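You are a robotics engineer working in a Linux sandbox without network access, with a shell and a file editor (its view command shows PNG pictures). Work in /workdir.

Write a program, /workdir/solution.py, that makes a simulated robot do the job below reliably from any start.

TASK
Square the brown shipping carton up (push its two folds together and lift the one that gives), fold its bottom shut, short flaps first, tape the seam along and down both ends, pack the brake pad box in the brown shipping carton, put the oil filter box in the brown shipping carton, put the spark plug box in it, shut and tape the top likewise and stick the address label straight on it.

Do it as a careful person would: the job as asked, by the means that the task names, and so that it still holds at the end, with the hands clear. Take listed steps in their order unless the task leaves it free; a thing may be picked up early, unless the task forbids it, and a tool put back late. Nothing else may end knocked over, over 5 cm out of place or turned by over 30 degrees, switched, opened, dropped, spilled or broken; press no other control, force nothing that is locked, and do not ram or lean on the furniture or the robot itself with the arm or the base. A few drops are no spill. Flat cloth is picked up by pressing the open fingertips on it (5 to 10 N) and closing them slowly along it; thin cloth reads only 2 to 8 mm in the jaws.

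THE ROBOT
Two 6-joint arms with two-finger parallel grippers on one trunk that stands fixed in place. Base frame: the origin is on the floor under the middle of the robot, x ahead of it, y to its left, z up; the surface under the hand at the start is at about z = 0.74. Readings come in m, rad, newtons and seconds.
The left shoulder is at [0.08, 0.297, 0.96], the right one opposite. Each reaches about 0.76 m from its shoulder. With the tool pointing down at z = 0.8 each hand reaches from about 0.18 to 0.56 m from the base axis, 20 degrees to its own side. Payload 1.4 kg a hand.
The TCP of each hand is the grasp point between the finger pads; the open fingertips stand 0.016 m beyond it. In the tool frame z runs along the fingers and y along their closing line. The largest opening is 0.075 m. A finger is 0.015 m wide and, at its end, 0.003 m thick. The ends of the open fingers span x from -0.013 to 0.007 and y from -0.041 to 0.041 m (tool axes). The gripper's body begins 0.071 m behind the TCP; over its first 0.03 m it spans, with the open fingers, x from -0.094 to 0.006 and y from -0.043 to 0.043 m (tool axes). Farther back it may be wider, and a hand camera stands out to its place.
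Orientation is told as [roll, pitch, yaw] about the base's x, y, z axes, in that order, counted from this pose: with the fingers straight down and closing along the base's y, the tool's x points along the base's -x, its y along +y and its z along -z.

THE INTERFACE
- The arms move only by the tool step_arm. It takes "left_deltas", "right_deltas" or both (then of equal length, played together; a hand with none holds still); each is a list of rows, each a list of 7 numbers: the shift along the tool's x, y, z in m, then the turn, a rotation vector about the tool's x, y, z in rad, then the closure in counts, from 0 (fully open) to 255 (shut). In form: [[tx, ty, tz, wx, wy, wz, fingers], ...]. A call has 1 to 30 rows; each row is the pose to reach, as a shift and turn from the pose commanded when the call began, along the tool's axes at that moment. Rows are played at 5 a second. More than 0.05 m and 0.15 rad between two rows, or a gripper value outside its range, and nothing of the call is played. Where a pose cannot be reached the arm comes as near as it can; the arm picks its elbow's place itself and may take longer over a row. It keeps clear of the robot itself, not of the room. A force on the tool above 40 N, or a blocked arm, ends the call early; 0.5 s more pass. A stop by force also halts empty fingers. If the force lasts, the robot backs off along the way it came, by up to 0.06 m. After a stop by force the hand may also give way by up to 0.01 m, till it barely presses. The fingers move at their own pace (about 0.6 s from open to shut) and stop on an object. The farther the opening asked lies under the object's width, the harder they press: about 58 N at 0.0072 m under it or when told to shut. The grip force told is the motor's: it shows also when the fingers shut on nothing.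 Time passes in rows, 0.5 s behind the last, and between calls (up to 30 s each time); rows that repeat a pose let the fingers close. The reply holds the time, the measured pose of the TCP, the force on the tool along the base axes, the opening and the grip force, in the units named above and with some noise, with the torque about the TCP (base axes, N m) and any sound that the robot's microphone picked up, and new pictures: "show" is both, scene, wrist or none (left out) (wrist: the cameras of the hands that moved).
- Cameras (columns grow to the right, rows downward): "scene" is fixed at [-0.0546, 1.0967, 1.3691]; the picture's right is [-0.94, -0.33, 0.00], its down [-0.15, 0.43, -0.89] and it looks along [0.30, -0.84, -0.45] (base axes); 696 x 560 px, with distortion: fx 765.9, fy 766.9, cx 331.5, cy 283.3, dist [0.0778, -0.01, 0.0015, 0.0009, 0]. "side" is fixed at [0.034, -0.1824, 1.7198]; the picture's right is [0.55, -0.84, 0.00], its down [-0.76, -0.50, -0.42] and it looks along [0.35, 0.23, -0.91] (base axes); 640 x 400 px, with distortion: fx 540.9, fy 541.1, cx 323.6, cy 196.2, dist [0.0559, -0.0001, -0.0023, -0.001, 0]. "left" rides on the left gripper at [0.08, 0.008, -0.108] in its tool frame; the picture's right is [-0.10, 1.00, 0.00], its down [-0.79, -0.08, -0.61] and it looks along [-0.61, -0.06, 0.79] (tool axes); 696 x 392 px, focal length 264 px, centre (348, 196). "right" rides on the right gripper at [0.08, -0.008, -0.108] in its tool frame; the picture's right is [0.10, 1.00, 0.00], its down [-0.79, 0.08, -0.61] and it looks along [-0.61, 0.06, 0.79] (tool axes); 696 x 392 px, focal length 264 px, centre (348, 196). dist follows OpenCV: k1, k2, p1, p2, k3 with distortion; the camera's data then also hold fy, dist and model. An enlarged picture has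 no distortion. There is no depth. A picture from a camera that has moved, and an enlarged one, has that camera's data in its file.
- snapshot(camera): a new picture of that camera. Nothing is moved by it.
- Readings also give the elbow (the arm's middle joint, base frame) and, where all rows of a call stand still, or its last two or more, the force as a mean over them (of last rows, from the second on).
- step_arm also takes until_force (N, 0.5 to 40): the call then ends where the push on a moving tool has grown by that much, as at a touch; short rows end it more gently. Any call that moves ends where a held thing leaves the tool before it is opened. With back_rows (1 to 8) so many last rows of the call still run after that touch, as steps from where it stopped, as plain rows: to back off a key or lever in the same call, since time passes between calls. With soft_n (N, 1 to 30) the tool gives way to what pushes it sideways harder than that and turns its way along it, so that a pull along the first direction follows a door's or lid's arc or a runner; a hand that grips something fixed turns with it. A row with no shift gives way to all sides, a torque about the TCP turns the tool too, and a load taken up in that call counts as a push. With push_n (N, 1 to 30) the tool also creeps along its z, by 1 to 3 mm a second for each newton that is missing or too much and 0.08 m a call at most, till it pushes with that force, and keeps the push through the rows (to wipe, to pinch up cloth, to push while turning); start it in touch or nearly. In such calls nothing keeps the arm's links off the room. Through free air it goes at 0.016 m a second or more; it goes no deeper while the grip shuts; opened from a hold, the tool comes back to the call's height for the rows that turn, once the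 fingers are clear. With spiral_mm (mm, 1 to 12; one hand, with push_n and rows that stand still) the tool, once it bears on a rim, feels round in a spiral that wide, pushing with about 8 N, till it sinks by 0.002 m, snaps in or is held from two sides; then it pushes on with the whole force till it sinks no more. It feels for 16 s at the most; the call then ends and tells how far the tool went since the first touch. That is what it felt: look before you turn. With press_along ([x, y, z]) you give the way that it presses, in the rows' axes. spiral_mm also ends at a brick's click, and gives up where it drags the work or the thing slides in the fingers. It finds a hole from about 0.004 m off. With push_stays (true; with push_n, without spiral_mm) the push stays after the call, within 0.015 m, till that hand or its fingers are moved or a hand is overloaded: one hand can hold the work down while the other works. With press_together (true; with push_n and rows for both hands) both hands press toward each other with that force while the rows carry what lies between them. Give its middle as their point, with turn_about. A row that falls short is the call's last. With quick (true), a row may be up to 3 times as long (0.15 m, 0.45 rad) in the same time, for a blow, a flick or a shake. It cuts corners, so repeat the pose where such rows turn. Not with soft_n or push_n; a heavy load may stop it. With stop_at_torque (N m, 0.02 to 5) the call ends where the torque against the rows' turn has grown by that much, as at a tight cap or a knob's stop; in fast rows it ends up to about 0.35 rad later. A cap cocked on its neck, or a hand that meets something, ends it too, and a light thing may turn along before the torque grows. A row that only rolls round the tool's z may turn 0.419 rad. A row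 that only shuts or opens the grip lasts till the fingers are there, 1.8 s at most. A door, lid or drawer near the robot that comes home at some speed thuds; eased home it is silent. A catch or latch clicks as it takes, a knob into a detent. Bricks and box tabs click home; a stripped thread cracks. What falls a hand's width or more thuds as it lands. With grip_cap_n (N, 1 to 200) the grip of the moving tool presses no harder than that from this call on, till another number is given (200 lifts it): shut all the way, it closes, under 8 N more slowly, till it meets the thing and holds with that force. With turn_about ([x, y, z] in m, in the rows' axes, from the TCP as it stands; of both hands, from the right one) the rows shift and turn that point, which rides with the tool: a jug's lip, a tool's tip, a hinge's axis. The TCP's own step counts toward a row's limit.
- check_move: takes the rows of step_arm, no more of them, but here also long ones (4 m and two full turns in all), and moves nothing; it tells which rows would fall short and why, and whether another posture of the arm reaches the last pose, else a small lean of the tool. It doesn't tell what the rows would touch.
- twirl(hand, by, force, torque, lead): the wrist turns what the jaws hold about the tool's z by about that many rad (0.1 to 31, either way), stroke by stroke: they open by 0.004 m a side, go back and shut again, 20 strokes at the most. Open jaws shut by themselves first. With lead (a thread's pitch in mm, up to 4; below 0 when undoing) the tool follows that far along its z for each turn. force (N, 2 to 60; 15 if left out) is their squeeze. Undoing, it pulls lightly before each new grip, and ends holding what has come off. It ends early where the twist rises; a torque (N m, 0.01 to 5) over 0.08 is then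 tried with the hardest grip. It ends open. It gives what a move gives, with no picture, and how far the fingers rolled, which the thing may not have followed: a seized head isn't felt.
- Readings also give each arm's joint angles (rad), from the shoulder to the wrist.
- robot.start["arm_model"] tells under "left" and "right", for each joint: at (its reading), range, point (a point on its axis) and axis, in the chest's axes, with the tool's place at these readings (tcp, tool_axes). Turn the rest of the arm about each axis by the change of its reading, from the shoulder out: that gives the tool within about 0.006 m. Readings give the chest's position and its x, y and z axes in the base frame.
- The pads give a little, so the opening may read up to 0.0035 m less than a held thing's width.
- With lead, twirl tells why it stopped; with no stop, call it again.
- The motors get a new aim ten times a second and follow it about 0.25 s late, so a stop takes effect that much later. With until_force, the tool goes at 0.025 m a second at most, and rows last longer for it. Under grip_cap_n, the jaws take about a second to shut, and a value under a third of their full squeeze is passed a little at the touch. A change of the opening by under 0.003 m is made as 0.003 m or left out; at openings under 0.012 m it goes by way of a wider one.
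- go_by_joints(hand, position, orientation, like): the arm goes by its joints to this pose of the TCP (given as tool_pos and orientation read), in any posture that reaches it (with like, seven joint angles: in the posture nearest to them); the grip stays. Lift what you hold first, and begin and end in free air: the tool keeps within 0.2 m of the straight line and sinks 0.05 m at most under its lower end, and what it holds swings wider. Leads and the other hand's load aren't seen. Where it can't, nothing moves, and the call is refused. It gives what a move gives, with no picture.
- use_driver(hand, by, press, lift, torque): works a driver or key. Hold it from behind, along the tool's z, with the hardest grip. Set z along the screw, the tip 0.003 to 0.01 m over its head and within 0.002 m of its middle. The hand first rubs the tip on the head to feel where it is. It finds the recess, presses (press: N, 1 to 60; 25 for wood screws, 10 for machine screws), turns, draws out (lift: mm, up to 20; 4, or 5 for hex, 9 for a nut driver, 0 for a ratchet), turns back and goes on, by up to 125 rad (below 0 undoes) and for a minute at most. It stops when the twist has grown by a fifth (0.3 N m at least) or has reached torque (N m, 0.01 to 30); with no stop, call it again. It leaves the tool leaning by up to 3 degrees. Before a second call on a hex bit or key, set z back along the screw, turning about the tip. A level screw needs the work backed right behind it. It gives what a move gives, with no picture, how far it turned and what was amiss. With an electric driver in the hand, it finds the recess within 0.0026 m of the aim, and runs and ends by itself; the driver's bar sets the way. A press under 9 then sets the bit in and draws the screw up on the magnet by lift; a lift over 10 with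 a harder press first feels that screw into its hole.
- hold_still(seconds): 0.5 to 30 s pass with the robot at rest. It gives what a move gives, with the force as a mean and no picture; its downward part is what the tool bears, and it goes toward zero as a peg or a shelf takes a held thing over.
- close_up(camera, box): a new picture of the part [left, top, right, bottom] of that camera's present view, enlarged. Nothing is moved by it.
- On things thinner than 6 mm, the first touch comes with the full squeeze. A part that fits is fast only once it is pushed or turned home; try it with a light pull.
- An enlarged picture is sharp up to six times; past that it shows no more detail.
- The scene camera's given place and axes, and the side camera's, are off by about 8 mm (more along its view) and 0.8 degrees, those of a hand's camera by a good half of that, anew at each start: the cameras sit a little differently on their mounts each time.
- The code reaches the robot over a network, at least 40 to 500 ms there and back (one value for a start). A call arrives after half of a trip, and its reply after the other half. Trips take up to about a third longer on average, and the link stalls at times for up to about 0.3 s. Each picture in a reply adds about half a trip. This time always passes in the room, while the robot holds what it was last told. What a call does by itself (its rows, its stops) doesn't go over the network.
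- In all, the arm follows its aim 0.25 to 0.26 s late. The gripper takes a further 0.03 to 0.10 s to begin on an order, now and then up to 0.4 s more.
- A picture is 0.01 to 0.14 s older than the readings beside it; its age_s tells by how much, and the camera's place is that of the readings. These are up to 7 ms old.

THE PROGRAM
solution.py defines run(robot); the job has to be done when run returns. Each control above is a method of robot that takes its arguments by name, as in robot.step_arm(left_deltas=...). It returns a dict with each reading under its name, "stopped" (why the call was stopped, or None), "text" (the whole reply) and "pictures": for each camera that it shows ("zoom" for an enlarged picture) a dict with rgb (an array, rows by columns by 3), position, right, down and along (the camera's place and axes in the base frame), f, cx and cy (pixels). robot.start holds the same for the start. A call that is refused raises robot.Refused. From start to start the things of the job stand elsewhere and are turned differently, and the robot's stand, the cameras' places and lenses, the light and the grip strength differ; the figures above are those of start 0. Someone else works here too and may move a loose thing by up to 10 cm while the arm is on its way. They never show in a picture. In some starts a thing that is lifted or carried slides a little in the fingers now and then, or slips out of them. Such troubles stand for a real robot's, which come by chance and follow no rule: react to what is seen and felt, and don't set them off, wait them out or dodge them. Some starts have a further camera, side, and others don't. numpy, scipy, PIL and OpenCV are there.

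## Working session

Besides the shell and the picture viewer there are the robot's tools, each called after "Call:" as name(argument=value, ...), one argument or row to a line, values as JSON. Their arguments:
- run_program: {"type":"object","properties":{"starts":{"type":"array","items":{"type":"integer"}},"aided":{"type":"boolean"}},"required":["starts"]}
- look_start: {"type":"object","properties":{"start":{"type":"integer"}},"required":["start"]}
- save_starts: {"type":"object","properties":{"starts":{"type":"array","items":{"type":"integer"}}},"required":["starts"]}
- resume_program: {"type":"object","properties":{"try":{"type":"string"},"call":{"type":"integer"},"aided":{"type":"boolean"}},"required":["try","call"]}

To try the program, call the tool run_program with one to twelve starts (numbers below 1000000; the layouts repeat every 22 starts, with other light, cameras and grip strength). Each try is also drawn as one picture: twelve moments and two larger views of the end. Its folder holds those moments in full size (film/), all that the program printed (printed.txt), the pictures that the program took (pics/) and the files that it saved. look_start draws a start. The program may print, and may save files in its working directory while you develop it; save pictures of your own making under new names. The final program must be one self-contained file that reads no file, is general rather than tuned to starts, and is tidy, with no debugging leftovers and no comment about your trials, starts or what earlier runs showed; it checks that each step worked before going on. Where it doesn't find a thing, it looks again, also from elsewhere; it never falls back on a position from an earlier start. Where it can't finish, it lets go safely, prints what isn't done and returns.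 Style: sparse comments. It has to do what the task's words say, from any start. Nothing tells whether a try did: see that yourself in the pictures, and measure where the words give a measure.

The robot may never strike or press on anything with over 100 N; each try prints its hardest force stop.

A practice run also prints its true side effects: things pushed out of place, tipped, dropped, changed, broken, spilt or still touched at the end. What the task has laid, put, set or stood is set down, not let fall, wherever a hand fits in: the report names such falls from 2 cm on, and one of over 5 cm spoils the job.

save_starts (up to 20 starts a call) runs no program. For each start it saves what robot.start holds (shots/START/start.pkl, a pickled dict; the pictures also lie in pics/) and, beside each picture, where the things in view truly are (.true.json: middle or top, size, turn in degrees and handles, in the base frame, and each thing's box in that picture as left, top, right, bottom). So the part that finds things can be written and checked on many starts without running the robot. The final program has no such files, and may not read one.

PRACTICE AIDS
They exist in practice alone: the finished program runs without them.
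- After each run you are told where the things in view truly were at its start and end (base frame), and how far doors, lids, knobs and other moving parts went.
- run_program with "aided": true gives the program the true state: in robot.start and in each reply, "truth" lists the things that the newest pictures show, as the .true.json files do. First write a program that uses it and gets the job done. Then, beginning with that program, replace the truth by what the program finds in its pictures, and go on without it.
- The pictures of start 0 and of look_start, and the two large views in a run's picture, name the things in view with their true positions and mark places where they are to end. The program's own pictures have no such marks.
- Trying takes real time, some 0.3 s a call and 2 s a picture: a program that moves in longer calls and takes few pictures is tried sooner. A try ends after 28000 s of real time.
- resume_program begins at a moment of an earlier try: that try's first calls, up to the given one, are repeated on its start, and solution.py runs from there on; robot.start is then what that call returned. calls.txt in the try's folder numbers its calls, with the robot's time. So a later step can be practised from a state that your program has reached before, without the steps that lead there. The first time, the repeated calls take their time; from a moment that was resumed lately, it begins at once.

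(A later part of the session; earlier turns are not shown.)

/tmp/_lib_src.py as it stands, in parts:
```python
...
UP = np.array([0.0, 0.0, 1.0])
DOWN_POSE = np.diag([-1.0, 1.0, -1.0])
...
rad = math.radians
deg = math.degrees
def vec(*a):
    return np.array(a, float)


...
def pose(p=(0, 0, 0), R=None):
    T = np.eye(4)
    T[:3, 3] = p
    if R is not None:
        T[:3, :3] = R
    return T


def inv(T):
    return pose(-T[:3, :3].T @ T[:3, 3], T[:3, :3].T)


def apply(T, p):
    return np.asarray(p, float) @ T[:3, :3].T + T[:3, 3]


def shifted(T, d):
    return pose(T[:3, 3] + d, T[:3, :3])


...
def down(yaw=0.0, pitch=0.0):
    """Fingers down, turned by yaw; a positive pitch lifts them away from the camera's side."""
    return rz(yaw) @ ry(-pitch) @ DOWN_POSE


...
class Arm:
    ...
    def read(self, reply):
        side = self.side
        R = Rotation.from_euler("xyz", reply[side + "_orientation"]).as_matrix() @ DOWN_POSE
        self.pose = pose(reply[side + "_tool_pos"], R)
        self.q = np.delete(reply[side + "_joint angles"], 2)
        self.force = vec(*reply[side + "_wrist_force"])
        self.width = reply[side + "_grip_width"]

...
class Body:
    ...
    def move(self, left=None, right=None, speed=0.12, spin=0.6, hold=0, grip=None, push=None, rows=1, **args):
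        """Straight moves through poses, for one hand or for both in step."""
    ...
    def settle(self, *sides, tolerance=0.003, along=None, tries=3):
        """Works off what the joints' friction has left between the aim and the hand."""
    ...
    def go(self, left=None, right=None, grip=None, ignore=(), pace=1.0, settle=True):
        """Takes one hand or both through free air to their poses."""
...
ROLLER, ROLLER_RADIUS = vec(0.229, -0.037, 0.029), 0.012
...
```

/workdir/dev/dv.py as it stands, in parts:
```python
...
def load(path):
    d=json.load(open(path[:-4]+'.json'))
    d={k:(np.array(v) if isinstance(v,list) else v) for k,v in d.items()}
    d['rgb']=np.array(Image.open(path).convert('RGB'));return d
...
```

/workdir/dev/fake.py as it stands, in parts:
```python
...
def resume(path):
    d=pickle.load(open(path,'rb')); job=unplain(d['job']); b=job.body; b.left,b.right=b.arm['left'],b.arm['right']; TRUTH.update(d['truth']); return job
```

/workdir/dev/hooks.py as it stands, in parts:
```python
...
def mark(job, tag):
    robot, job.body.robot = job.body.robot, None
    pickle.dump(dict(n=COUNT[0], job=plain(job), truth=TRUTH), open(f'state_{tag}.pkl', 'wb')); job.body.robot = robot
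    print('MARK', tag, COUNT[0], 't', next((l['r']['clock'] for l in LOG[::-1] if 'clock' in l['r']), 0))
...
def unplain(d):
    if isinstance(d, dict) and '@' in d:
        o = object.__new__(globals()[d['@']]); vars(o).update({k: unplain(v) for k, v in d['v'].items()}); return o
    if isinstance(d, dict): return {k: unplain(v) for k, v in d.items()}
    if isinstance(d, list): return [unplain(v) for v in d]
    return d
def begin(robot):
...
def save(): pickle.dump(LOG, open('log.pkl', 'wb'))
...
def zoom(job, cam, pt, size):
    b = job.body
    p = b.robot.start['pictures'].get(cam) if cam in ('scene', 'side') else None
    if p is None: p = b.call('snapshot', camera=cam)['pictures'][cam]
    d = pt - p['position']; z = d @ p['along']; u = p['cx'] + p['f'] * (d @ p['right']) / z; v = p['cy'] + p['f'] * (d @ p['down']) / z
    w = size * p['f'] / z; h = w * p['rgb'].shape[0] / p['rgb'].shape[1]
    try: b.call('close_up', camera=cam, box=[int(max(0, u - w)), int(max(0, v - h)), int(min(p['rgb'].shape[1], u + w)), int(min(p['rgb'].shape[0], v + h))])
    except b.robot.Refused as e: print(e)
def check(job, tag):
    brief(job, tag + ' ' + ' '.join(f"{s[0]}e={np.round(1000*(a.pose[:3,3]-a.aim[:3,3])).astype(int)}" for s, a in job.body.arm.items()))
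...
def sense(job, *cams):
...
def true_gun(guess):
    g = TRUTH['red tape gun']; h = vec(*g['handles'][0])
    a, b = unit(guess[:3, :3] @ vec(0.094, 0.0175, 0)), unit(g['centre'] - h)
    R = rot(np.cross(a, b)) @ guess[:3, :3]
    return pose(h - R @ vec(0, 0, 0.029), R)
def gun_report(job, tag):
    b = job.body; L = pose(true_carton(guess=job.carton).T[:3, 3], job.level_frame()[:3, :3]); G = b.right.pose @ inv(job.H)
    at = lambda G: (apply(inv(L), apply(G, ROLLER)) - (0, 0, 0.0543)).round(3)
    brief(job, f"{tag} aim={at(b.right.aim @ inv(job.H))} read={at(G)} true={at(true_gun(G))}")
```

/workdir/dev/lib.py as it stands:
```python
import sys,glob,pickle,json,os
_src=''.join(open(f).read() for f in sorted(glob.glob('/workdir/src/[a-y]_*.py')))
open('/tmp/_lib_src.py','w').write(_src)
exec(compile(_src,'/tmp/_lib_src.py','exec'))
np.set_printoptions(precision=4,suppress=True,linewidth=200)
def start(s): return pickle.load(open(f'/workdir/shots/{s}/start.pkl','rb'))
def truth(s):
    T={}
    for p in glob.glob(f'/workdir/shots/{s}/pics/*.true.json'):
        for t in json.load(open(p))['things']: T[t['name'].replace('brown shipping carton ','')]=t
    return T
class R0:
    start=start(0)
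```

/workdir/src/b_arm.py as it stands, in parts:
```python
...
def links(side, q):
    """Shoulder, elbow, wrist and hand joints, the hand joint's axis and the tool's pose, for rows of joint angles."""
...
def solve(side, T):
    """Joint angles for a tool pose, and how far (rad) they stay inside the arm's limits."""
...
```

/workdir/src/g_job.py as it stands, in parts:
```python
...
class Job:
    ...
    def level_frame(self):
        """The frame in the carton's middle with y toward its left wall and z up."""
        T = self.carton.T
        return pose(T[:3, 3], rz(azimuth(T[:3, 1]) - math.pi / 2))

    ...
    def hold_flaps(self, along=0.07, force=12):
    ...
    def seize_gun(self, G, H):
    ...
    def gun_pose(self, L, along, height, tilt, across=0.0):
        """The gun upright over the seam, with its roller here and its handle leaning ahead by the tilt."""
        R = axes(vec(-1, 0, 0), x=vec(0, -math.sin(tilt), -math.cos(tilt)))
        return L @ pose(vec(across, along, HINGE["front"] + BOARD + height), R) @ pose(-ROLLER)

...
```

```bash
cd /workdir && cat dev/hooks.py dev/x8.py dev/x7.py dev/b.sh dev/fake.py dev/lg.py; cut -c1-260 runs/030_start13/printed.txt | head -80
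```

```text
import base64, pickle, re, time
np.set_printoptions(precision=4, suppress=True, linewidth=200)
LOG = []
TRUTH = {}
SEEN = {}
COUNT = [0]
_call = Body.call
def note_truth(r):
    if r.get('truth') is not None:
        SEEN.clear(); SEEN.update({t['name'].replace('brown shipping carton ', ''): t for t in r['truth']}); TRUTH.update(SEEN)
def call(self, name, **kw):
    t = time.time()
    r = _call(self, name, **kw)
    COUNT[0] += 1; note_truth(r)
    LOG.append(dict(n=COUNT[0], name=name, kw=kw, r={k: v for k, v in r.items() if k != 'pictures'}, real=time.time() - t,
                    pics={k: {a: b for a, b in p.items() if a != 'rgb'} for k, p in (r.get('pictures') or {}).items()}, aim={s: a.aim.copy() for s, a in self.arm.items()}))
    if r.get('stopped') and 'as much as was asked' not in r['stopped']: print('  STOP', COUNT[0], r['stopped'][:90])
    for x in r['text'].split('\n'):
        if not re.match(r'(clock|taken|hardest|stops so|left_|right_|chest|stopped|\w+ joints allow|[\d.]+ times|$)', x): print('  msg', COUNT[0], x[:170])
    return r
Body.call = call
def mark(job, tag):
    robot, job.body.robot = job.body.robot, None
    pickle.dump(dict(n=COUNT[0], job=plain(job), truth=TRUTH), open(f'state_{tag}.pkl', 'wb')); job.body.robot = robot
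    print('MARK', tag, COUNT[0], 't', next((l['r']['clock'] for l in LOG[::-1] if 'clock' in l['r']), 0))
def plain(o):
    if type(o).__module__ == Body.__module__ and not isinstance(o, type): return {'@': type(o).__name__, 'v': {k: plain(v) for k, v in vars(o).items() if k not in ('left', 'right') and not (k == 'body' and type(o).__name__ != 'Job')}}
    if isinstance(o, dict): return {k: plain(v) for k, v in o.items()}
    if isinstance(o, list): return [plain(v) for v in o]
    return o
def unplain(d):
    if isinstance(d, dict) and '@' in d:
        o = object.__new__(globals()[d['@']]); vars(o).update({k: unplain(v) for k, v in d['v'].items()}); return o
    if isinstance(d, dict): return {k: unplain(v) for k, v in d.items()}
    if isinstance(d, list): return [unplain(v) for v in d]
    return d
def begin(robot):
    job = Job(robot)
    if 'STATE' in globals():
        import zlib
        d = pickle.loads(zlib.decompress(base64.b64decode(STATE))); COUNT[0] = d['n']; TRUTH.update(d['truth'])
        old = unplain(d['job'])
        for s in SIDES: vars(job.body.arm[s]).update(vars(old.body.arm[s]))
        job.body.boxes = old.body.boxes
        for k, v in vars(old).items():
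            if k == 'eyes': vars(job.eyes).update(vars(v))
            elif k != 'body': setattr(job, k, v)
    note_truth(robot.start)
    return job
def save(): pickle.dump(LOG, open('log.pkl', 'wb'))
def true_carton(T=None, guess=None):
    T = SEEN if T is None else T
    angle = next((rad(T[k]['now']) if k != 'back wall' else math.pi - rad(T[k]['now']) for k in ('left wall', 'right wall', 'back wall') if k in T), guess.angle if guess else rad(2))
    c = Carton(np.eye(4), angle, guess.flaps if guess else None)
    for w, e in c.flaps:
        if f'{w} {e} flap' in T: c.flaps[w, e] = rad(T[f'{w} {e} flap']['now'])
    A, B = [], []
    for k, (P, _) in c.panels().items():
        n = 'brown shipping carton' if k == 'front' else k + (' flap' if ' ' in k else ' wall')
        if n in T and (k != 'front' or T[n]['size'][2] < 0.01): A.append(P[:3, 3]); B.append(T[n]['centre'])
    if len(A) < 3: return guess
    A, B = np.array(A), np.array(B)
    R = Rotation.align_vectors(B - B.mean(0), A - A.mean(0))[0].as_matrix()
    c.T = pose(B.mean(0) - R @ A.mean(0), R); c.res = np.abs(apply(c.T, A) - B).max()
    return c
def brief(job, tag=''):
    c = true_carton(guess=job.carton); b = job.body
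    fl = ' '.join(f'{w[0]}{e[0]}={deg(a):.0f}' for (w, e), a in c.flaps.items() if abs(a) > 0.04)
    k = int(np.argmax(np.abs(c.T[2, :3])))
    print(f"#{COUNT[0]} {tag}: th={deg(c.angle):.0f} {fl} c={c.T[:3,3].round(3)} yaw={deg(azimuth(c.T[:3,1]))-90:.0f} turn={deg(math.atan2(-c.T[2,0],c.T[2,2])):.0f} tilt={deg(math.asin(c.T[2,1])):.0f} FL={b.left.force.round().astype(int)} FR={b.right.force.round().astype(int)}")
def err(arm): return f"e={np.round(1000*(arm.pose[:3,3]-arm.aim[:3,3]),1)} dq={np.round(np.degrees(arm.q-arm.aim_q),1)} F={arm.force} w={arm.width}"
def zoom(job, cam, pt, size):
    b = job.body
    p = b.robot.start['pictures'].get(cam) if cam in ('scene', 'side') else None
    if p is None: p = b.call('snapshot', camera=cam)['pictures'][cam]
    d = pt - p['position']; z = d @ p['along']; u = p['cx'] + p['f'] * (d @ p['right']) / z; v = p['cy'] + p['f'] * (d @ p['down']) / z
    w = size * p['f'] / z; h = w * p['rgb'].shape[0] / p['rgb'].shape[1]
    try: b.call('close_up', camera=cam, box=[int(max(0, u - w)), int(max(0, v - h)), int(min(p['rgb'].shape[1], u + w)), int(min(p['rgb'].shape[0], v + h))])
    except b.robot.Refused as e: print(e)
def check(job, tag):
    brief(job, tag + ' ' + ' '.join(f"{s[0]}e={np.round(1000*(a.pose[:3,3]-a.aim[:3,3])).astype(int)}" for s, a in job.body.arm.items()))
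Job.check = check
def true_pose(t, z=None): return pose((*t['centre'][:2], TABLE if z is None else z), rz(rad(t['yaw'])))
def sense(job, *cams):
    for c in cams: job.body.call('snapshot', camera=c)
    job.carton = true_carton(guess=job.carton); job.note_carton()
    B = job.body.boxes
    for n, size in GOODS.items():
        if n in TRUTH: B[n] = (true_pose(TRUTH[n], TRUTH[n]['centre'][2]), size / 2)
    if 'label feeder' in TRUTH: B.update(feeder_boxes(true_pose(TRUTH['label feeder']) @ pose(R=rz(math.pi / 2))))
    elif 'address label' in TRUTH: B.update(feeder_boxes(true_pose(TRUTH['address label']) @ pose(R=rz(math.pi / 2)) @ pose((0.026, 0, 0))))
    if 'red tape gun' in SEEN and SEEN['red tape gun']['centre'][2] < 0.775:
        g = SEEN['red tape gun']; job.gun = pose((*g['handles'][0][:2], TABLE), rz(rad(g['yaw']))); B.update(gun_boxes(job.gun))
def true_gun(guess):
    g = TRUTH['red tape gun']; h = vec(*g['handles'][0])
    a, b = unit(guess[:3, :3] @ vec(0.094, 0.0175, 0)), unit(g['centre'] - h)
    R = rot(np.cross(a, b)) @ guess[:3, :3]
    return pose(h - R @ vec(0, 0, 0.029), R)
def gun_report(job, tag):
    b = job.body; L = pose(true_carton(guess=job.carton).T[:3, 3], job.level_frame()[:3, :3]); G = b.right.pose @ inv(job.H)
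    at = lambda G: (apply(inv(L), apply(G, ROLLER)) - (0, 0, 0.0543)).round(3)
    brief(job, f"{tag} aim={at(b.right.aim @ inv(job.H))} read={at(G)} true={at(true_gun(G))}")
def run(robot):
    job = begin(robot); body = job.body
    try:
        L = job.level_frame(); H = job.H; s = L[:3, 1]; off = np.zeros(3)
        def to(u, h, phi, fs, fz, cam=None, fix=(1, 0, 0)):
            want = vec(0, u, h); p = want + off
            body.move(right=job.gun_pose(L, p[1], p[2], rad(phi), p[0]) @ H, push={'right': fs * s - fz * UP}, speed=0.04, hold=1, rows=2); gun_report(job, f'{u} {h}')
            now = apply(inv(L) @ body.right.pose @ inv(H), ROLLER) - (0, 0, 0.0543)
            off[0] -= 0.7 * now[0]
            if cam: zoom(job, cam, apply(L, (0, u, 0.05)), 0.13)
        to(-0.117, -0.045, 0, 0, 0)
        to(-0.114, -0.045, 0, 4, 0)
        to(-0.114, -0.02, 0, 4, -1)
        to(-0.114, 0.005, 3, 3, -1)
        to(-0.112, 0.018, 5, 2, -0.5)
        to(-0.098, 0.016, 10, 1, 0, 'side')
        to(-0.095, 0.012, 12, 1, 4)
        to(-0.07, 0.012, 15, 1, 4)
        to(-0.04, 0.012, 15, 1, 4)
        to(-0.01, 0.012, 15, 1, 4, 'scene')
        sense(job, 'side'); job.off = off; mark(job, 'half')
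        body.move(left=shifted(body.left.aim, 0.03 * UP), push={'left': np.zeros(3)}, speed=0.06); job.check('left up')
        body.move(left=shifted(body.left.aim, 0.06 * UP + 0.06 * s + 0.04 * L[:3, 0]))
        body.go(left=pose((0.4, 0.42, 1.0), down(0.2, 0.5)))
        job.check('left away'); zoom(job, 'scene', apply(L, (0, 0, 0.05)), 0.16); mark(job, 'alone')
        for u, phi in ((0.02, 22), (0.05, 30), (0.08, 38), (0.10, 44)): to(u, 0.012, phi, 1, 4)
        zoom(job, 'scene', apply(L, (0, 0, 0.05)), 0.16); mark(job, 'end')
        to(0.108, 0.012, 45, 1, 1)
        to(0.125, 0.006, 45, 0.5, 0)
        to(0.125, -0.015, 45, 0, 0.5)
        to(0.122, -0.035, 45, -0.5, 1)
        to(0.122, -0.05, 45, -0.5, 1, 'scene')
        mark(job, 'down')
        for phi in (35, 25, 15, 5): to(0.122 + 0.0269 * max(0, math.sin(rad(32 - phi))), -0.05, phi, -0.5, 1)
        zoom(job, 'scene', apply(L, (0, 0.1, 0.03)), 0.16)
        to(0.17, -0.05, 5, 0, 0, 'scene')
    finally: save()
def run(robot):
    job = begin(robot); body = job.body
    try:
        H = pose((0.03, 0, 0.024), down(math.pi, -rad(20)))
        for _ in range(3):
            job.seize_gun(job.gun, H); job.H = H
            if body.move(right=shifted(job.gun @ H, 0.12 * UP), speed=0.07, hold=1) and body.right.width > 0.015: break
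            body.right.weight, body.right.carried = 0.0, np.zeros((0, 4)); sense(job, 'right')
        sense(job, 'scene'); mark(job, 'lifted')
        job.hold_flaps()
        sense(job, 'scene'); mark(job, 'held')
        L = job.level_frame()
        body.go(right=job.gun_pose(L, -0.16, -0.04, 0) @ H)
        sense(job, 'right'); gun_report(job, 'ready')
        job.H = H = inv(true_gun(body.right.pose @ inv(H))) @ body.right.pose
        body.right.push_at = apply(inv(H), ROLLER)
        body.move(right=job.gun_pose(L, -0.14, -0.04, 0) @ H); body.settle('right'); gun_report(job, 'near'); mark(job, 'ready')
        s = L[:3, 1]
        def to(u, h, phi, fs, fz, cam=None):
            body.move(right=job.gun_pose(L, u, h, rad(phi)) @ H, push={'right': fs * s - fz * UP}, speed=0.04, hold=2, rows=2); gun_report(job, f'{u} {h}')
            if cam: zoom(job, cam, apply(L, (0, -0.11, 0.05)), 0.13)
        to(-0.121, -0.04, 0, 0, 0)
        to(-0.121, -0.04, 0, 5, 0, 'scene')
        to(-0.121, -0.02, 0, 5, 0)
        to(-0.121, 0.0, 3, 4, 0)
        to(-0.117, 0.009, 5, 3, 3, 'scene')
        to(-0.105, 0.012, 10, 1, 5)
        to(-0.06, 0.012, 15, 1, 6)
        to(-0.01, 0.012, 15, 1, 6, 'scene')
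        sense(job, 'scene', 'side', 'left'); mark(job, 'half')
    finally: save()
#!/bin/sh
# usage: dev/b.sh experiment.py [state.pkl]
cd /workdir
cat src/[a-y]_*.py dev/hooks.py > solution.py
if [ -n "$2" ]; then python3 -c "import sys,zlib,base64;print('STATE=%r'%base64.b64encode(zlib.compress(open('$2','rb').read())).decode())" >> solution.py; fi
cat $1 >> solution.py
python3 -c "import solution"
"""Offline stand-in: arms follow their aims exactly."""
from lib import *
import lib, time
exec(open('/workdir/dev/hooks.py').read())
CLOCK=[0.0]
def fake_call(self, name, **kw):
    COUNT[0]+=1
    n=max([len(kw.get(s+'_deltas',[])) for s in SIDES]); CLOCK[0]+=n/5+0.8
    for a in self.arm.values():
        a.pose=a.aim.copy(); a.q=a.aim_q.copy(); a.width=max(a.opening,0.022 if 'grip_cap_n' in kw else 0)
        if solve(a.side,a.aim)[1]<0: print('  !! unreachable',a.side,a.aim[:3,3],round(solve(a.side,a.aim)[1],2))
    return {'stopped':None}
Body.call=fake_call
def fake_touch(self, side, way, force=7):
    self.move(**{side: shifted(self.arm[side].aim, 0.55*way)}); return True
Body.touch=fake_touch
Job.check=lambda job,tag:None
def resume(path):
    d=pickle.load(open(path,'rb')); job=unplain(d['job']); b=job.body; b.left,b.right=b.arm['left'],b.arm['right']; TRUTH.update(d['truth']); return job
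import sys
from lib import *
L=pickle.load(open(sys.argv[1]+'/log.pkl','rb')); a,b=int(sys.argv[2]),int(sys.argv[3]); what=sys.argv[4:] or ['left','right']
for l in L:
    if a<=l['n']<=b:
        r=l['r']; o=f"{l['n']} {l['name'][:4]} t={r.get('clock')} n={max(len(l['kw'].get(s+'_deltas',[])) for s in SIDES)}"
        for s in SIDES:
            if s in what and s+'_tool_pos' in r:
                R=Rotation.from_euler("xyz", r[s+"_orientation"]).as_matrix()@DOWN_POSE; T=pose(r[s+'_tool_pos'],R)
                o+=f" | {s[0]} tip={apply(T,TIP).round(3)} e={np.round(1000*(T[:3,3]-l['aim'][s][:3,3])).astype(int)} F={np.round(r[s+'_wrist_force']).astype(int)} w={r[s+'_grip_width']}"
        for t in r.get('truth') or []:
            if any(w in t['name'] for w in what if w not in SIDES) and 'flap' not in t['name'] and 'wall' not in t['name'] and 'inside' not in t['name']: o+=f" | {t['name'][:9]} {t['centre']} y{t['yaw']} t{t.get('tilt')} {t.get('handles','')}"
        print(o, (r.get('stopped') or '')[:60])
#146 -0.117 -0.045 aim=[-0.    -0.117 -0.045] read=[-0.009 -0.115 -0.052] true=[ 0.08  -0.119 -0.041]: th=88 ft=-3 fb=90 bt=6 bb=90 lb=90 rb=90 c=[0.466 0.055 0.866] yaw=34 turn=90 tilt=-0 FL=[-3  1 18] FR=[ 8  2 -2]
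#147 -0.114 -0.045 aim=[ 0.006 -0.114 -0.045] read=[-0.005 -0.108 -0.051] true=[ 0.084 -0.118 -0.04 ]: th=88 ft=-3 fb=90 bt=6 bb=90 lb=90 rb=90 c=[0.466 0.055 0.866] yaw=34 turn=90 tilt=-0 FL=[-4  1 18] FR=[-6 -7 -8]
#148 -0.114 -0.02 aim=[ 0.01  -0.114 -0.02 ] read=[ 0.012 -0.062 -0.006] true=[ 0.101 -0.063  0.01 ]: th=88 ft=-3 fb=90 bt=5 bb=90 lb=90 rb=90 c=[0.466 0.055 0.866] yaw=34 turn=90 tilt=-0 FL=[-4  1 18] FR=[-7 -2 -9]
#149 -0.114 0.005 aim=[ 0.002 -0.114  0.005] read=[-0.001 -0.073  0.008] true=[ 0.09  -0.072  0.022]: th=88 ft=-3 fb=90 bt=5 bb=90 lb=90 rb=90 c=[0.466 0.055 0.866] yaw=34 turn=90 tilt=-0 FL=[-3  0 17] FR=[ 2  0 -8]
#150 -0.112 0.018 aim=[ 0.002 -0.112  0.018] read=[-0.002 -0.085  0.016] true=[ 0.087 -0.085  0.029]: th=88 ft=-3 fb=90 bt=5 bb=90 lb=90 rb=90 c=[0.466 0.055 0.866] yaw=34 turn=90 tilt=-0 FL=[-2  1 18] FR=[-3 -2 -9]
#151 -0.098 0.016 aim=[ 0.003 -0.098  0.016] read=[-0.005 -0.084  0.008] true=[ 0.085 -0.083  0.019]: th=88 ft=-3 fb=90 bt=5 bb=90 lb=90 rb=90 c=[0.466 0.055 0.866] yaw=34 turn=90 tilt=-0 FL=[-2  1 18] FR=[ 6  2 -1]
#154 -0.095 0.012 aim=[ 0.007 -0.095  0.012] read=[-0.004 -0.083  0.005] true=[ 0.087 -0.083  0.019]: th=88 ft=-3 fb=90 bt=5 bb=90 lb=90 rb=90 c=[0.466 0.055 0.866] yaw=34 turn=90 tilt=-0 FL=[-2  0 18] FR=[ 0 -1  2]
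#155 -0.07 0.012 aim=[ 0.009 -0.07   0.012] read=[ 0.004 -0.057  0.   ] true=[ 0.097 -0.053  0.015]: th=88 ft=-3 fb=90 bt=5 bb=90 lb=90 rb=90 c=[0.466 0.055 0.866] yaw=34 turn=90 tilt=-0 FL=[-3  0 18] FR=[-4 -5 -6]
#156 -0.04 0.012 aim=[ 0.006 -0.04   0.012] read=[ 0.003 -0.027  0.001] true=[ 0.095 -0.024  0.015]: th=88 ft=-3 fb=90 bt=5 bb=90 lb=90 rb=90 c=[0.466 0.055 0.866] yaw=34 turn=90 tilt=-0 FL=[-3  1 17] FR=[-4 -5 -6]
#157 -0.01 0.012 aim=[ 0.004 -0.01   0.012] read=[0.001 0.003 0.001] true=[0.094 0.005 0.016]: th=88 ft=-3 fb=90 bt=5 bb=90 lb=90 rb=90 c=[0.466 0.055 0.866] yaw=34 turn=90 tilt=-0 FL=[-3  1 19] FR=[-3 -6 -7]
MARK half 160 t 303.6
#161 left up le=[ 0 -6  9] re=[ -6   5 -24]: th=89 fb=66 bt=5 bb=65 lb=89 rb=89 c=[0.45  0.046 0.866] yaw=26 turn=90 tilt=0 FL=[ 0  0 -1] FR=[-2 -4 -6]
#163 left away le=[-2  0 -1] re=[ -6   5 -24]: th=87 ft=-3 fb=53 bb=53 lb=89 rb=89 c=[0.448 0.049 0.866] yaw=25 turn=90 tilt=0 FL=[5 2 3] FR=[-3 -5 -6]
MARK alone 165 t 310.7
#166 0.02 0.012 aim=[0.027 0.014 0.012] read=[ 0.012  0.025 -0.011] true=[ 0.105  0.031 -0.001]: th=87 ft=-3 fb=53 bb=53 lb=89 rb=89 c=[0.442 0.047 0.866] yaw=26 turn=90 tilt=0 FL=[5 2 4] FR=[-3 -7 -6]
#167 0.05 0.012 aim=[0.04  0.042 0.012] read=[ 0.025  0.059 -0.02 ] true=[ 0.117  0.067 -0.014]: th=87 ft=-3 fb=53 bb=53 lb=89 rb=89 c=[0.438 0.046 0.866] yaw=27 turn=90 tilt=0 FL=[5 2 2] FR=[ -4 -10  -9]
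#168 0.08 0.012 aim=[0.043 0.072 0.012] read=[ 0.037  0.094 -0.019] true=[ 0.13   0.107 -0.013]: th=87 ft=-3 fb=53 bb=53 lb=89 rb=89 c=[0.438 0.046 0.866] yaw=27 turn=90 tilt=0 FL=[5 2 3] FR=[ -4 -13  -9]
#169 0.1 0.012 aim=[0.037 0.092 0.012] read=[ 0.037  0.115 -0.02 ] true=[ 0.131  0.131 -0.014]: th=87 fb=53 bb=53 lb=89 rb=89 c=[0.438 0.046 0.867] yaw=27 turn=90 tilt=-0 FL=[6 1 3] FR=[ -3 -12  -8]
MARK end 171 t 320.9
  msg 172 right hand out of reach, approached as far as the arm can: row 2 (row 2: the arm would meet the other arm; short by 0.009 m and 0.017 rad)
#172 0.108 0.012 aim=[0.031 0.1   0.012] read=[ 0.037  0.115 -0.008] true=[ 0.128  0.129 -0.001]: th=87 fb=53 bb=53 lb=89 rb=89 c=[0.438 0.046 0.867] yaw=27 turn=90 tilt=-0 FL=[5 2 3] FR=[ 2  4 -2]
  msg 173 right hand out of reach, approached as far as the arm can: row 1 (row 1: the arm would meet the other arm; short by 0.005 m and 0.017 rad)
#173 0.125 0.006 aim=[0.026 0.117 0.006] read=[ 0.035  0.114 -0.008] true=[ 0.128  0.128 -0.002]: th=87 fb=53 bb=53 lb=89 rb=89 c=[0.438 0.046 0.867] yaw=27 turn=90 tilt=-0 FL=[5 0 2] FR=[-1 -8 -6]
  msg 174 the right forearm leant on something, up to 5 N
#174 0.125 -0.015 aim=[ 0.021  0.117 -0.015] read=[0.042 0.116 0.009] true=[0.133 0.128 0.023]: th=87 fb=53 bb=53 lb=89 rb=89 c=[0.438 0.046 0.867] yaw=27 turn=90 tilt=-0 FL=[5 2 2] FR=[ 2  6 -2]
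#175 0.122 -0.035 aim=[ 0.012  0.114 -0.035] read=[ 0.032  0.111 -0.024] true=[ 0.122  0.123 -0.013]: th=87 fb=53 bb=53 lb=89 rb=89 c=[0.438 0.046 0.867] yaw=27 turn=90 tilt=-0 FL=[4 1 3] FR=[ 2  8 -4]
#176 0.122 -0.05 aim=[ 0.009  0.114 -0.05 ] read=[ 0.032  0.113 -0.034] true=[ 0.122  0.125 -0.022]: th=87 fb=53 bb=53 lb=89 rb=89 c=[0.438 0.046 0.867] yaw=27 turn=90 tilt=-0 FL=[4 2 2] FR=[ 3 11 -1]
MARK down 178 t 328.1
#179 0.122 -0.05 aim=[ 0.007  0.114 -0.05 ] read=[ 0.027  0.11  -0.034] true=[ 0.116  0.121 -0.021]: th=87 fb=53 bt=5 bb=53 lb=89 rb=89 c=[0.438 0.046 0.866] yaw=27 turn=90 tilt=-0 FL=[5 1 3] FR=[ 2 10 -2]
#180 0.12527828533759847 -0.05 aim=[ 0.008  0.117 -0.05 ] read=[ 0.025  0.113 -0.038] true=[ 0.112  0.121 -0.025]: th=87 fb=53 bt=5 bb=53 lb=89 rb=89 c=[0.438 0.046 0.866] yaw=27 turn=90 tilt=0 FL=[5 2 3] FR=[ 3 10 -1]
#181 0.1298647988570416 -0.05 aim=[ 0.011  0.122 -0.05 ] read=[ 0.03   0.118 -0.036] true=[ 0.119  0.123 -0.021]: th=87 ft=-3 fb=53 bb=53 lb=89 rb=89 c=[0.438 0.046 0.866] yaw=27 turn=90 tilt=0 FL=[6 2 2] FR=[ 3  6 -2]
#182 0.1342123444429938 -0.05 aim=[ 0.014  0.125 -0.05 ] read=[ 0.027  0.119 -0.041] true=[ 0.116  0.12  -0.028]: th=87 ft=-3 fb=53 bb=53 lb=89 rb=89 c=[0.434 0.045 0.866] yaw=29 turn=90 tilt=0 FL=[4 1 2] FR=[ 4  7 -2]
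#185 0.17 -0.05 aim=[ 0.017  0.161 -0.05 ] read=[ 0.038  0.167 -0.017] true=[0.126 0.165 0.   ]: th=87 ft=-3 fb=53 bb=53 lb=89 rb=89 c=[0.434 0.045 0.866] yaw=29 turn=90 tilt=0 FL=[5 1 3] FR=[-3 -7 -8]
```

View /workdir/runs/030_start13/film.png

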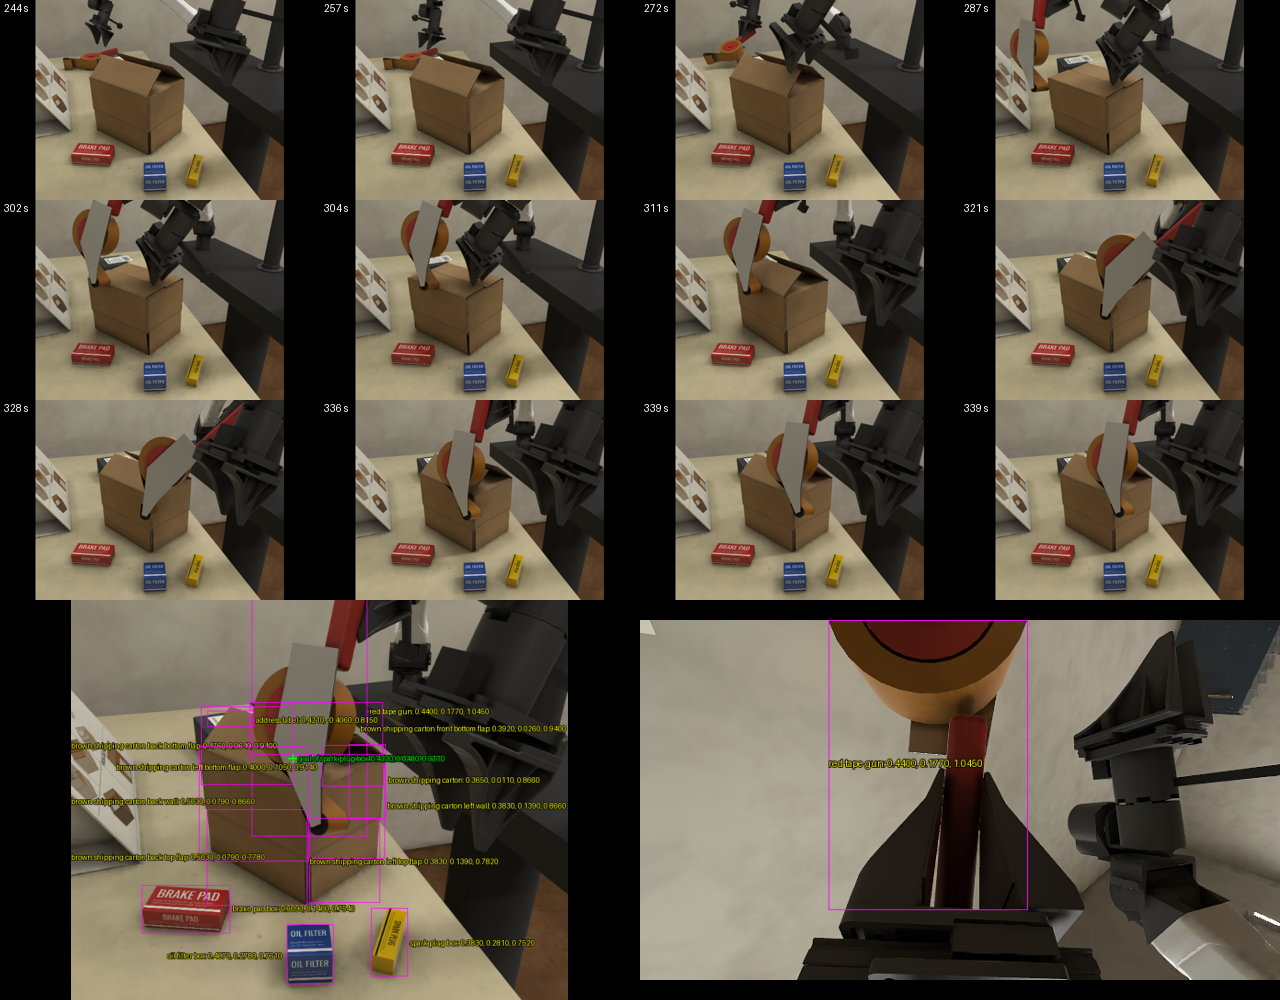

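```bash
cd /workdir/dev && cat > t2.py <<'E'
from lib import *
import sys
exec(open('/workdir/dev/hooks.py').read())
d=pickle.load(open('../runs/029_start13/state_ready.pkl','rb')); job=unplain(d['job'])
H0=pose((0.03, 0, 0.024), down(math.pi, -rad(20)))
print(job.H, H0)
for run in sys.argv[1:]:
  L=pickle.load(open(run+'/log.pkl','rb'))
  for l in L:
    r=l['r']
    if 'right_tool_pos' not in r: continue
    R=Rotation.from_euler("xyz", r["right_orientation"]).as_matrix()@DOWN_POSE; T=pose(r['right_tool_pos'],R)
    for t in r.get('truth') or []:
        if t['name']=='red tape gun':
            h=apply(inv(T),t['handles'][0]); c=apply(inv(T),t['centre']); d=c-h
            print(run[-12:],l['n'],l['name'][:4],r['clock'],'h',h.round(3),'ang',round(deg(math.atan2(d[2],d[0])),1),round(deg(math.asin(d[1]/np.linalg.norm(d))),1),r['right_grip_width'],r['right_gripper_force'])
E
python3 t2.py ../runs/029_start13 ../runs/030_start13 | head -70; tail -25 ../runs/030_start13/calls.txt | cut -c1-150 | head -5; sed -n 120,150p ../runs/030_start13/calls.txt | cut -c1-120;  sed -n 120,150p ../runs/029_start13/calls.txt | cut -c1-120
```

```text
[[ 0.9405  0.0149  0.3394  0.0286]
 [ 0.0141 -0.9999  0.0046  0.0035]
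 [ 0.3394  0.0005 -0.9406  0.0251]
 [ 0.      0.      0.      1.    ]] [[ 0.9397 -0.      0.342   0.03  ]
 [-0.     -1.     -0.      0.    ]
 [ 0.342   0.     -0.9397  0.024 ]
 [ 0.      0.      0.      1.    ]]
/029_start13 124 step 251.0 h [-0.077  0.003  0.109] ang 26.9 35.1 0.0597 0.0
/029_start13 125 step 254.7 h [-0.05   0.     0.043] ang 19.7 -10.8 0.0597 0.0
/029_start13 126 step 255.8 h [-0.048 -0.003  0.042] ang 19.8 -11.1 0.0597 0.1
/029_start13 127 step 256.9 h [-0.045  0.007  0.037] ang 19.9 -11.2 0.0597 0.1
/029_start13 128 step 258.1 h [-0.045  0.004  0.037] ang 19.7 -11.1 0.0597 0.1
/029_start13 129 step 259.6 h [-0.027  0.005 -0.011] ang 19.7 -11.2 0.0597 0.0
/029_start13 130 step 260.7 h [-0.027  0.001 -0.011] ang 19.6 -11.2 0.0597 0.0
/029_start13 131 step 261.8 h [-0.03  -0.001 -0.007] ang 19.6 -11.1 0.0597 0.1
/029_start13 132 step 262.9 h [-0.029 -0.006 -0.009] ang 19.6 -11.2 0.0597 0.0
/029_start13 133 step 265.0 h [-0.028 -0.    -0.01 ] ang 19.6 -9.9 0.0217 53.5
/029_start13 134 step 267.9 h [-0.031  0.001 -0.008] ang 19.9 -10.0 0.0217 54.0
/029_start13 136 step 271.6 h [-0.031  0.001 -0.009] ang 19.9 -10.0 0.0217 53.7
/029_start13 137 step 272.7 h [-0.032  0.    -0.009] ang 19.9 -9.6 0.0217 53.9
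/029_start13 138 step 274.0 h [-0.032  0.    -0.009] ang 19.9 -9.6 0.0217 53.6
/029_start13 139 step 276.0 h [-0.032  0.    -0.009] ang 19.9 -10.0 0.0217 53.3
/029_start13 140 step 277.7 h [-0.032  0.    -0.009] ang 19.9 -10.0 0.0217 53.4
/029_start13 142 step 284.1 h [-0.026  0.    -0.014] ang 20.1 -9.6 0.0217 54.5
/029_start13 143 step 285.2 h [-0.027  0.003 -0.014] ang 19.8 -9.6 0.0217 54.1
/029_start13 145 step 286.5 h [-0.025  0.001 -0.014] ang 20.2 -9.9 0.0217 53.7
/029_start13 146 step 288.2 h [-0.026  0.001 -0.014] ang 19.5 -10.2 0.0217 53.9
/029_start13 147 step 289.7 h [-0.026 -0.002 -0.014] ang 19.7 -10.5 0.0217 54.0
/029_start13 150 step 292.1 h [-0.026 -0.002 -0.014] ang 20.1 -10.6 0.0217 54.0
/029_start13 151 step 294.0 h [-0.026 -0.001 -0.014] ang 19.7 -10.4 0.0217 53.6
/029_start13 152 step 295.5 h [-0.026 -0.001 -0.014] ang 19.9 -10.9 0.0217 54.3
/029_start13 155 step 298.1 h [-0.026  0.001 -0.014] ang 19.7 -10.6 0.0217 54.0
/029_start13 156 step 300.8 h [-0.026 -0.001 -0.014] ang 20.1 -10.6 0.0217 53.6
/029_start13 157 step 303.4 h [-0.025 -0.002 -0.013] ang 19.8 -10.9 0.0217 54.3
/030_start13 146 step 288.2 h [-0.033  0.002  0.   ] ang 39.9 -10.3 0.022 54.6
/030_start13 147 step 289.5 h [-0.033 -0.     0.   ] ang 40.3 -11.3 0.022 53.9
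/030_start13 148 step 291.2 h [-0.033  0.002  0.   ] ang 40.3 -10.7 0.022 54.0
/030_start13 149 step 293.0 h [-0.033  0.003  0.001] ang 40.5 -10.5 0.022 54.3
/030_start13 150 step 294.5 h [-0.033  0.003  0.001] ang 40.0 -10.4 0.022 54.2
/030_start13 151 step 296.2 h [-0.033  0.003  0.001] ang 40.1 -10.7 0.022 53.8
/030_start13 154 step 298.2 h [-0.035  0.003 -0.   ] ang 40.7 -10.7 0.022 54.1
/030_start13 155 step 300.1 h [-0.035  0.002  0.   ] ang 41.0 -10.3 0.022 54.7
/030_start13 156 step 301.8 h [-0.034  0.002  0.   ] ang 40.8 -10.3 0.022 54.0
/030_start13 157 step 303.6 h [-0.034  0.003  0.   ] ang 41.1 -10.6 0.022 53.9
/030_start13 161 step 306.0 h [-0.033  0.003  0.   ] ang 41.3 -10.9 0.022 53.8
/030_start13 162 step 307.6 h [-0.033  0.003  0.   ] ang 40.9 -10.6 0.022 53.9
/030_start13 163 step 310.7 h [-0.033  0.003  0.   ] ang 40.9 -10.6 0.022 54.1
/030_start13 166 step 313.6 h [-0.034  0.004  0.001] ang 40.8 -10.8 0.022 53.8
/030_start13 167 step 316.2 h [-0.033  0.005  0.003] ang 40.5 -10.9 0.022 54.2
/030_start13 168 step 318.7 h [-0.033  0.006  0.002] ang 40.8 -10.3 0.022 54.0
/030_start13 169 step 320.9 h [-0.033  0.007  0.002] ang 41.1 -10.4 0.022 54.4
/030_start13 172 step 322.6 h [-0.033  0.007  0.003] ang 40.3 -10.5 0.022 53.4
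/030_start13 173 step 323.6 h [-0.033  0.007  0.003] ang 40.6 -10.2 0.022 54.4
/030_start13 174 step 325.3 h [-0.033  0.007  0.003] ang 40.6 -10.1 0.022 53.9
/030_start13 175 step 326.8 h [-0.033  0.007  0.003] ang 40.2 -10.2 0.022 54.1
/030_start13 176 step 328.1 h [-0.033  0.007  0.002] ang 40.2 -10.1 0.022 53.8
/030_start13 179 step 330.7 h [-0.033  0.009  0.001] ang 40.2 -10.4 0.022 53.7
/030_start13 180 step 332.6 h [-0.032  0.008  0.001] ang 39.8 -10.3 0.022 53.5
/030_start13 181 step 334.3 h [-0.031  0.007  0.001] ang 40.4 -10.1 0.022 54.0
/030_start13 182 step 336.0 h [-0.031  0.006  0.001] ang 40.1 -10.1 0.022 54.1
/030_start13 185 step 338.6 h [-0.032  0.003  0.002] ang 39.7 -10.0 0.022 54.3
163 310.7 s step_arm
164 310.9 s snapshot
165 311.2 s close_up
166 313.6 s step_arm
167 316.2 s step_arm
120 239.2 s step_arm
121 242.3 s step_arm
122 243.8 s step_arm
123 244.1 s snapshot
124 251.0 s step_arm
125 254.7 s step_arm
126 255.8 s step_arm
127 256.9 s step_arm
128 258.1 s step_arm
129 259.6 s step_arm
130 260.7 s step_arm
131 261.8 s step_arm
132 262.9 s step_arm
133 265.0 s step_arm
134 267.9 s step_arm
135 268.1 s snapshot
136 271.6 s step_arm
137 272.7 s step_arm
138 274.0 s step_arm
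139 276.0 s step_arm
140 277.7 s step_arm
141 277.9 s snapshot
142 284.3 s step_arm
143 285.4 s step_arm
144 285.6 s snapshot
145 286.7 s step_arm
146 288.2 s step_arm
147 289.5 s step_arm
148 291.2 s step_arm
149 293.0 s step_arm
150 294.5 s step_arm
120 239.2 s step_arm
121 242.3 s step_arm
122 243.8 s step_arm
123 244.1 s snapshot
124 251.0 s step_arm
125 254.7 s step_arm
126 255.8 s step_arm
127 256.9 s step_arm
128 258.1 s step_arm
129 259.6 s step_arm
130 260.7 s step_arm
131 261.8 s step_arm
132 262.9 s step_arm
133 265.0 s step_arm
134 267.9 s step_arm
135 268.1 s snapshot
136 271.6 s step_arm
137 272.7 s step_arm
138 274.0 s step_arm
139 276.0 s step_arm
140 277.7 s step_arm
141 277.9 s snapshot
142 284.1 s step_arm
143 285.2 s step_arm
144 285.4 s snapshot
145 286.5 s step_arm
146 288.2 s step_arm
147 289.7 s step_arm
148 289.9 s snapshot
149 290.2 s close_up
150 292.1 s step_arm
```

```bash
cd /workdir/dev && cat lib.py f5.py; cat > t3.py <<'E'
from fake import *
job=resume('../runs/029_start13/state_ready.pkl'); body=job.body
L=job.level_frame()
for p in (20,30,40):
    H=pose((0.03,0,0.024),down(math.pi,-rad(p)))
    print(p,[round(solve('right',job.gun_pose(L,u,h,rad(phi))@H)[1],2) for u,h,phi in ((-0.14,-0.04,0),(-0.114,0.02,5),(-0.05,0.012,15),(0,0.012,15),(0.05,0.012,30),(0.1,0.012,45),(0.125,-0.05,45),(0.135,-0.05,5))])
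    print('   ',(job.gun_pose(L,0.125,-0.05,rad(45))@H)[:3,3], links('right',solve('right',job.gun_pose(L,0.125,-0.05,rad(45))@H)[0])[1:4])
E
python3 t3.py
```

```text
import sys,glob,pickle,json,os
_src=''.join(open(f).read() for f in sorted(glob.glob('/workdir/src/[a-y]_*.py')))
open('/tmp/_lib_src.py','w').write(_src)
exec(compile(_src,'/tmp/_lib_src.py','exec'))
np.set_printoptions(precision=4,suppress=True,linewidth=200)
def start(s): return pickle.load(open(f'/workdir/shots/{s}/start.pkl','rb'))
def truth(s):
    T={}
    for p in glob.glob(f'/workdir/shots/{s}/pics/*.true.json'):
        for t in json.load(open(p))['things']: T[t['name'].replace('brown shipping carton ','')]=t
    return T
class R0:
    start=start(0)
from lib import *
def gunpose(roller,s,phi):
    gx=-UP*math.cos(phi)-s*math.sin(phi); gz=np.cross(UP,s); R=np.column_stack([gx,np.cross(gz,gx),gz])
    return pose(roller-R@ROLLER,R)
PATH=[(-0.14,-0.05,0),(-0.121,0.012,5),(0,0.012,15),(0.109,0.012,42),(0.125,-0.055,42),(0.125,-0.055,15)]
b=Body(R0)
b.boxes.pop('table')
for x in (0.38,0.44,0.50):
  for y in (-0.06,0,0.06):
    row=[]
    for a in range(100,181,10):
        s=heading(rad(a));best=(-9,)
        for p in (0,15,30,45):
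          for gx in (0.0,):
            H=pose((gx,0,0.026),down(math.pi,-rad(p)))
            b.right.carried=np.c_[apply(inv(H),GUN_BALLS[:,:3]),GUN_BALLS[:,3]]
            P=[gunpose(vec(x,y,top+h)+u*s,s,rad(phi))@H for top in (0.921,0.849) for u,h,phi in PATH]
            sol=[solve('right',T) for T in P]
            sl=min(v for _,v in sol)
            room=b.room('right',alone=True,width=0.022)(np.array([q for q,_ in sol])).min()
            best=max(best,(min(sl/0.35,room/0.04),p,sl,room))
        row.append(f'{a}:p{best[1]} {best[2]:.2f}/{best[3]:.2f}')
    print(x,y,' | '.join(row))
20 [np.float64(1.29), 0.95, 1.03, 0.93, 0.6, 0.12, 0.23, 1.06]
    [0.3377 0.2575 1.0375] (array([[ 0.1114, -0.0731,  1.1164]]), array([[0.1668, 0.172 , 1.1386]]), array([[0.1816, 0.2373, 1.107 ]]))
30 [0.85, 0.45, 0.53, 0.42, 0.06, -0.47, -0.35, 0.58]
    [0.3377 0.2575 1.0375] (array([[ 0.1187, -0.0437,  1.0634]]), array([[0.1705, 0.1825, 1.1621]]), array([[0.1827, 0.2356, 1.112 ]]))
40 [0.35, -0.05, 0.01, -0.1, -0.5, -1.09, -0.97, 0.08]
    [0.3377 0.2575 1.0375] (array([[ 0.1208, -0.0458,  1.0668]]), array([[0.1745, 0.1786, 1.1689]]), array([[0.1829, 0.2133, 1.1041]]))
```

```bash
cd /workdir && cat > dev/x9.py <<'E'
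def run(robot):
    job = begin(robot); body = job.body
    try:
        H = pose((0.035, 0, 0.024), down(math.pi, -rad(14)))
        job.hold_flaps()
        L = job.level_frame()
        for _ in range(3):
            job.seize_gun(job.gun, H); job.H = H
            if body.move(right=shifted(job.gun @ H, 0.10 * UP), speed=0.07, hold=1) and body.right.width > 0.015: break
            body.right.weight, body.right.carried = 0.0, np.zeros((0, 4)); sense(job, 'right')
        body.go(right=job.gun_pose(L, -0.16, -0.04, 0) @ H)
        sense(job, 'right', 'scene'); L = job.level_frame(); gun_report(job, 'ready')
        job.H = H = inv(true_gun(body.right.pose @ inv(H))) @ body.right.pose
        print('H', H, deg(math.asin(H[2, 0])))
        body.right.push_at = apply(inv(H), ROLLER)
        body.move(right=job.gun_pose(L, -0.135, -0.045, 0) @ H); body.settle('right'); gun_report(job, 'near'); mark(job, 'ready')
        s = L[:3, 1]; off = np.zeros(3)
        def to(u, h, phi, fs, fz, cam=None):
            p = vec(0, u, h) + off
            body.move(right=job.gun_pose(L, p[1], p[2], rad(phi), p[0]) @ H, push={'right': fs * s - fz * UP}, speed=0.04, hold=1, rows=2); gun_report(job, f'{u:.3f} {h}')
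            now = apply(inv(L) @ body.right.pose @ inv(H), ROLLER) - (0, 0, 0.0543)
            off[0] -= 0.7 * now[0]
            if cam: zoom(job, cam, apply(L, (0, u, 0.05)), 0.13)
        to(-0.119, -0.045, 0, 0, 0)
        to(-0.119, -0.045, 0, 3, 0)
        to(-0.119, -0.02, 0, 2.5, -1)
        to(-0.119, 0.005, 3, 2, -1)
        to(-0.117, 0.018, 5, 1.5, -0.5)
        to(-0.098, 0.016, 10, 1, 0)
        to(-0.095, 0.012, 12, 1, 4)
        to(-0.07, 0.012, 15, 1, 6)
        to(-0.04, 0.012, 15, 1, 8)
        to(-0.01, 0.012, 15, 1, 9, 'scene')
        job.off = off; mark(job, 'half')
        body.move(left=shifted(body.left.aim, 0.03 * UP), push={'left': np.zeros(3)}, speed=0.04); job.check('left up')
        body.move(left=shifted(body.left.aim, 0.05 * UP + 0.06 * s + 0.04 * L[:3, 0]))
        body.go(left=pose((0.33, 0.6, 0.98), down(0.7, 0.3)))
        job.check('left away'); zoom(job, 'scene', apply(L, (0, 0, 0.05)), 0.16); mark(job, 'alone')
        for u, phi in ((0.02, 22), (0.05, 30), (0.08, 38), (0.10, 44)): to(u, 0.012, phi, 1, 7)
        zoom(job, 'scene', apply(L, (0, 0, 0.05)), 0.16); job.off = off; mark(job, 'end')
        to(0.108, 0.012, 45, 1, 1)
        to(0.125, 0.006, 45, 0.5, 0)
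        to(0.125, -0.015, 45, 0, 0.5)
        to(0.122, -0.035, 45, -0.5, 1)
        to(0.122, -0.05, 45, -0.5, 1, 'scene')
        job.off = off; mark(job, 'down')
        for phi in (35, 25, 15, 5): to(0.122 + 0.0269 * max(0, math.sin(rad(32 - phi))), -0.05, phi, -0.5, 1)
        zoom(job, 'scene', apply(L, (0, 0.1, 0.03)), 0.16)
        to(0.17, -0.05, 5, 0, 0, 'scene')
    finally: save()
E
cd dev && cat > t4.py <<'E'
from fake import *
job=resume('../runs/028_start13/state_swung.pkl'); body=job.body
for p in (5,10,14,20):
    H=pose((0.035,0,0.024),down(math.pi,-rad(p)))
    print(p,[round(solve('right',shifted(job.gun@H,z*UP))[1],2) for z in (0,0.1)], [round(solve('right',job.gun_pose(job.level_frame(),u,h,rad(phi))@H)[1],2) for u,h,phi in ((-0.16,-0.04,0),(-0.114,0.02,5),(0,0.012,15),(0.1,0.012,45),(0.125,-0.05,45),(0.135,-0.05,5))])
print(solve('left',pose((0.33, 0.6, 0.98), down(0.7, 0.3))))
E
python3 t4.py; cd ..; sh dev/b.sh dev/x9.py runs/028_start13/state_swung.pkl
```

```text
5 [np.float64(0.27), 0.2] [np.float64(1.08), np.float64(1.28), np.float64(1.25), np.float64(0.76), np.float64(0.72), np.float64(1.06)]
10 [np.float64(0.3), np.float64(0.26)] [np.float64(1.22), np.float64(1.38), np.float64(1.23), np.float64(0.7), np.float64(0.66), np.float64(1.06)]
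14 [np.float64(0.32), np.float64(0.31)] [np.float64(1.23), 1.33, np.float64(1.21), 0.52, 0.62, np.float64(1.06)]
20 [np.float64(0.34), np.float64(0.34)] [np.float64(1.24), 1.04, 1.02, 0.21, 0.32, np.float64(1.08)]
(array([-0.8404,  0.4026,  1.3301,  1.1117,  1.5294, -0.1343]), np.float64(0.42427422919243485))
```

```bash
cd /workdir && sed -i 's/-rad(14)/-rad(10)/' dev/x9.py && sh dev/b.sh dev/x9.py runs/028_start13/state_swung.pkl
```

```text
(no output)
```

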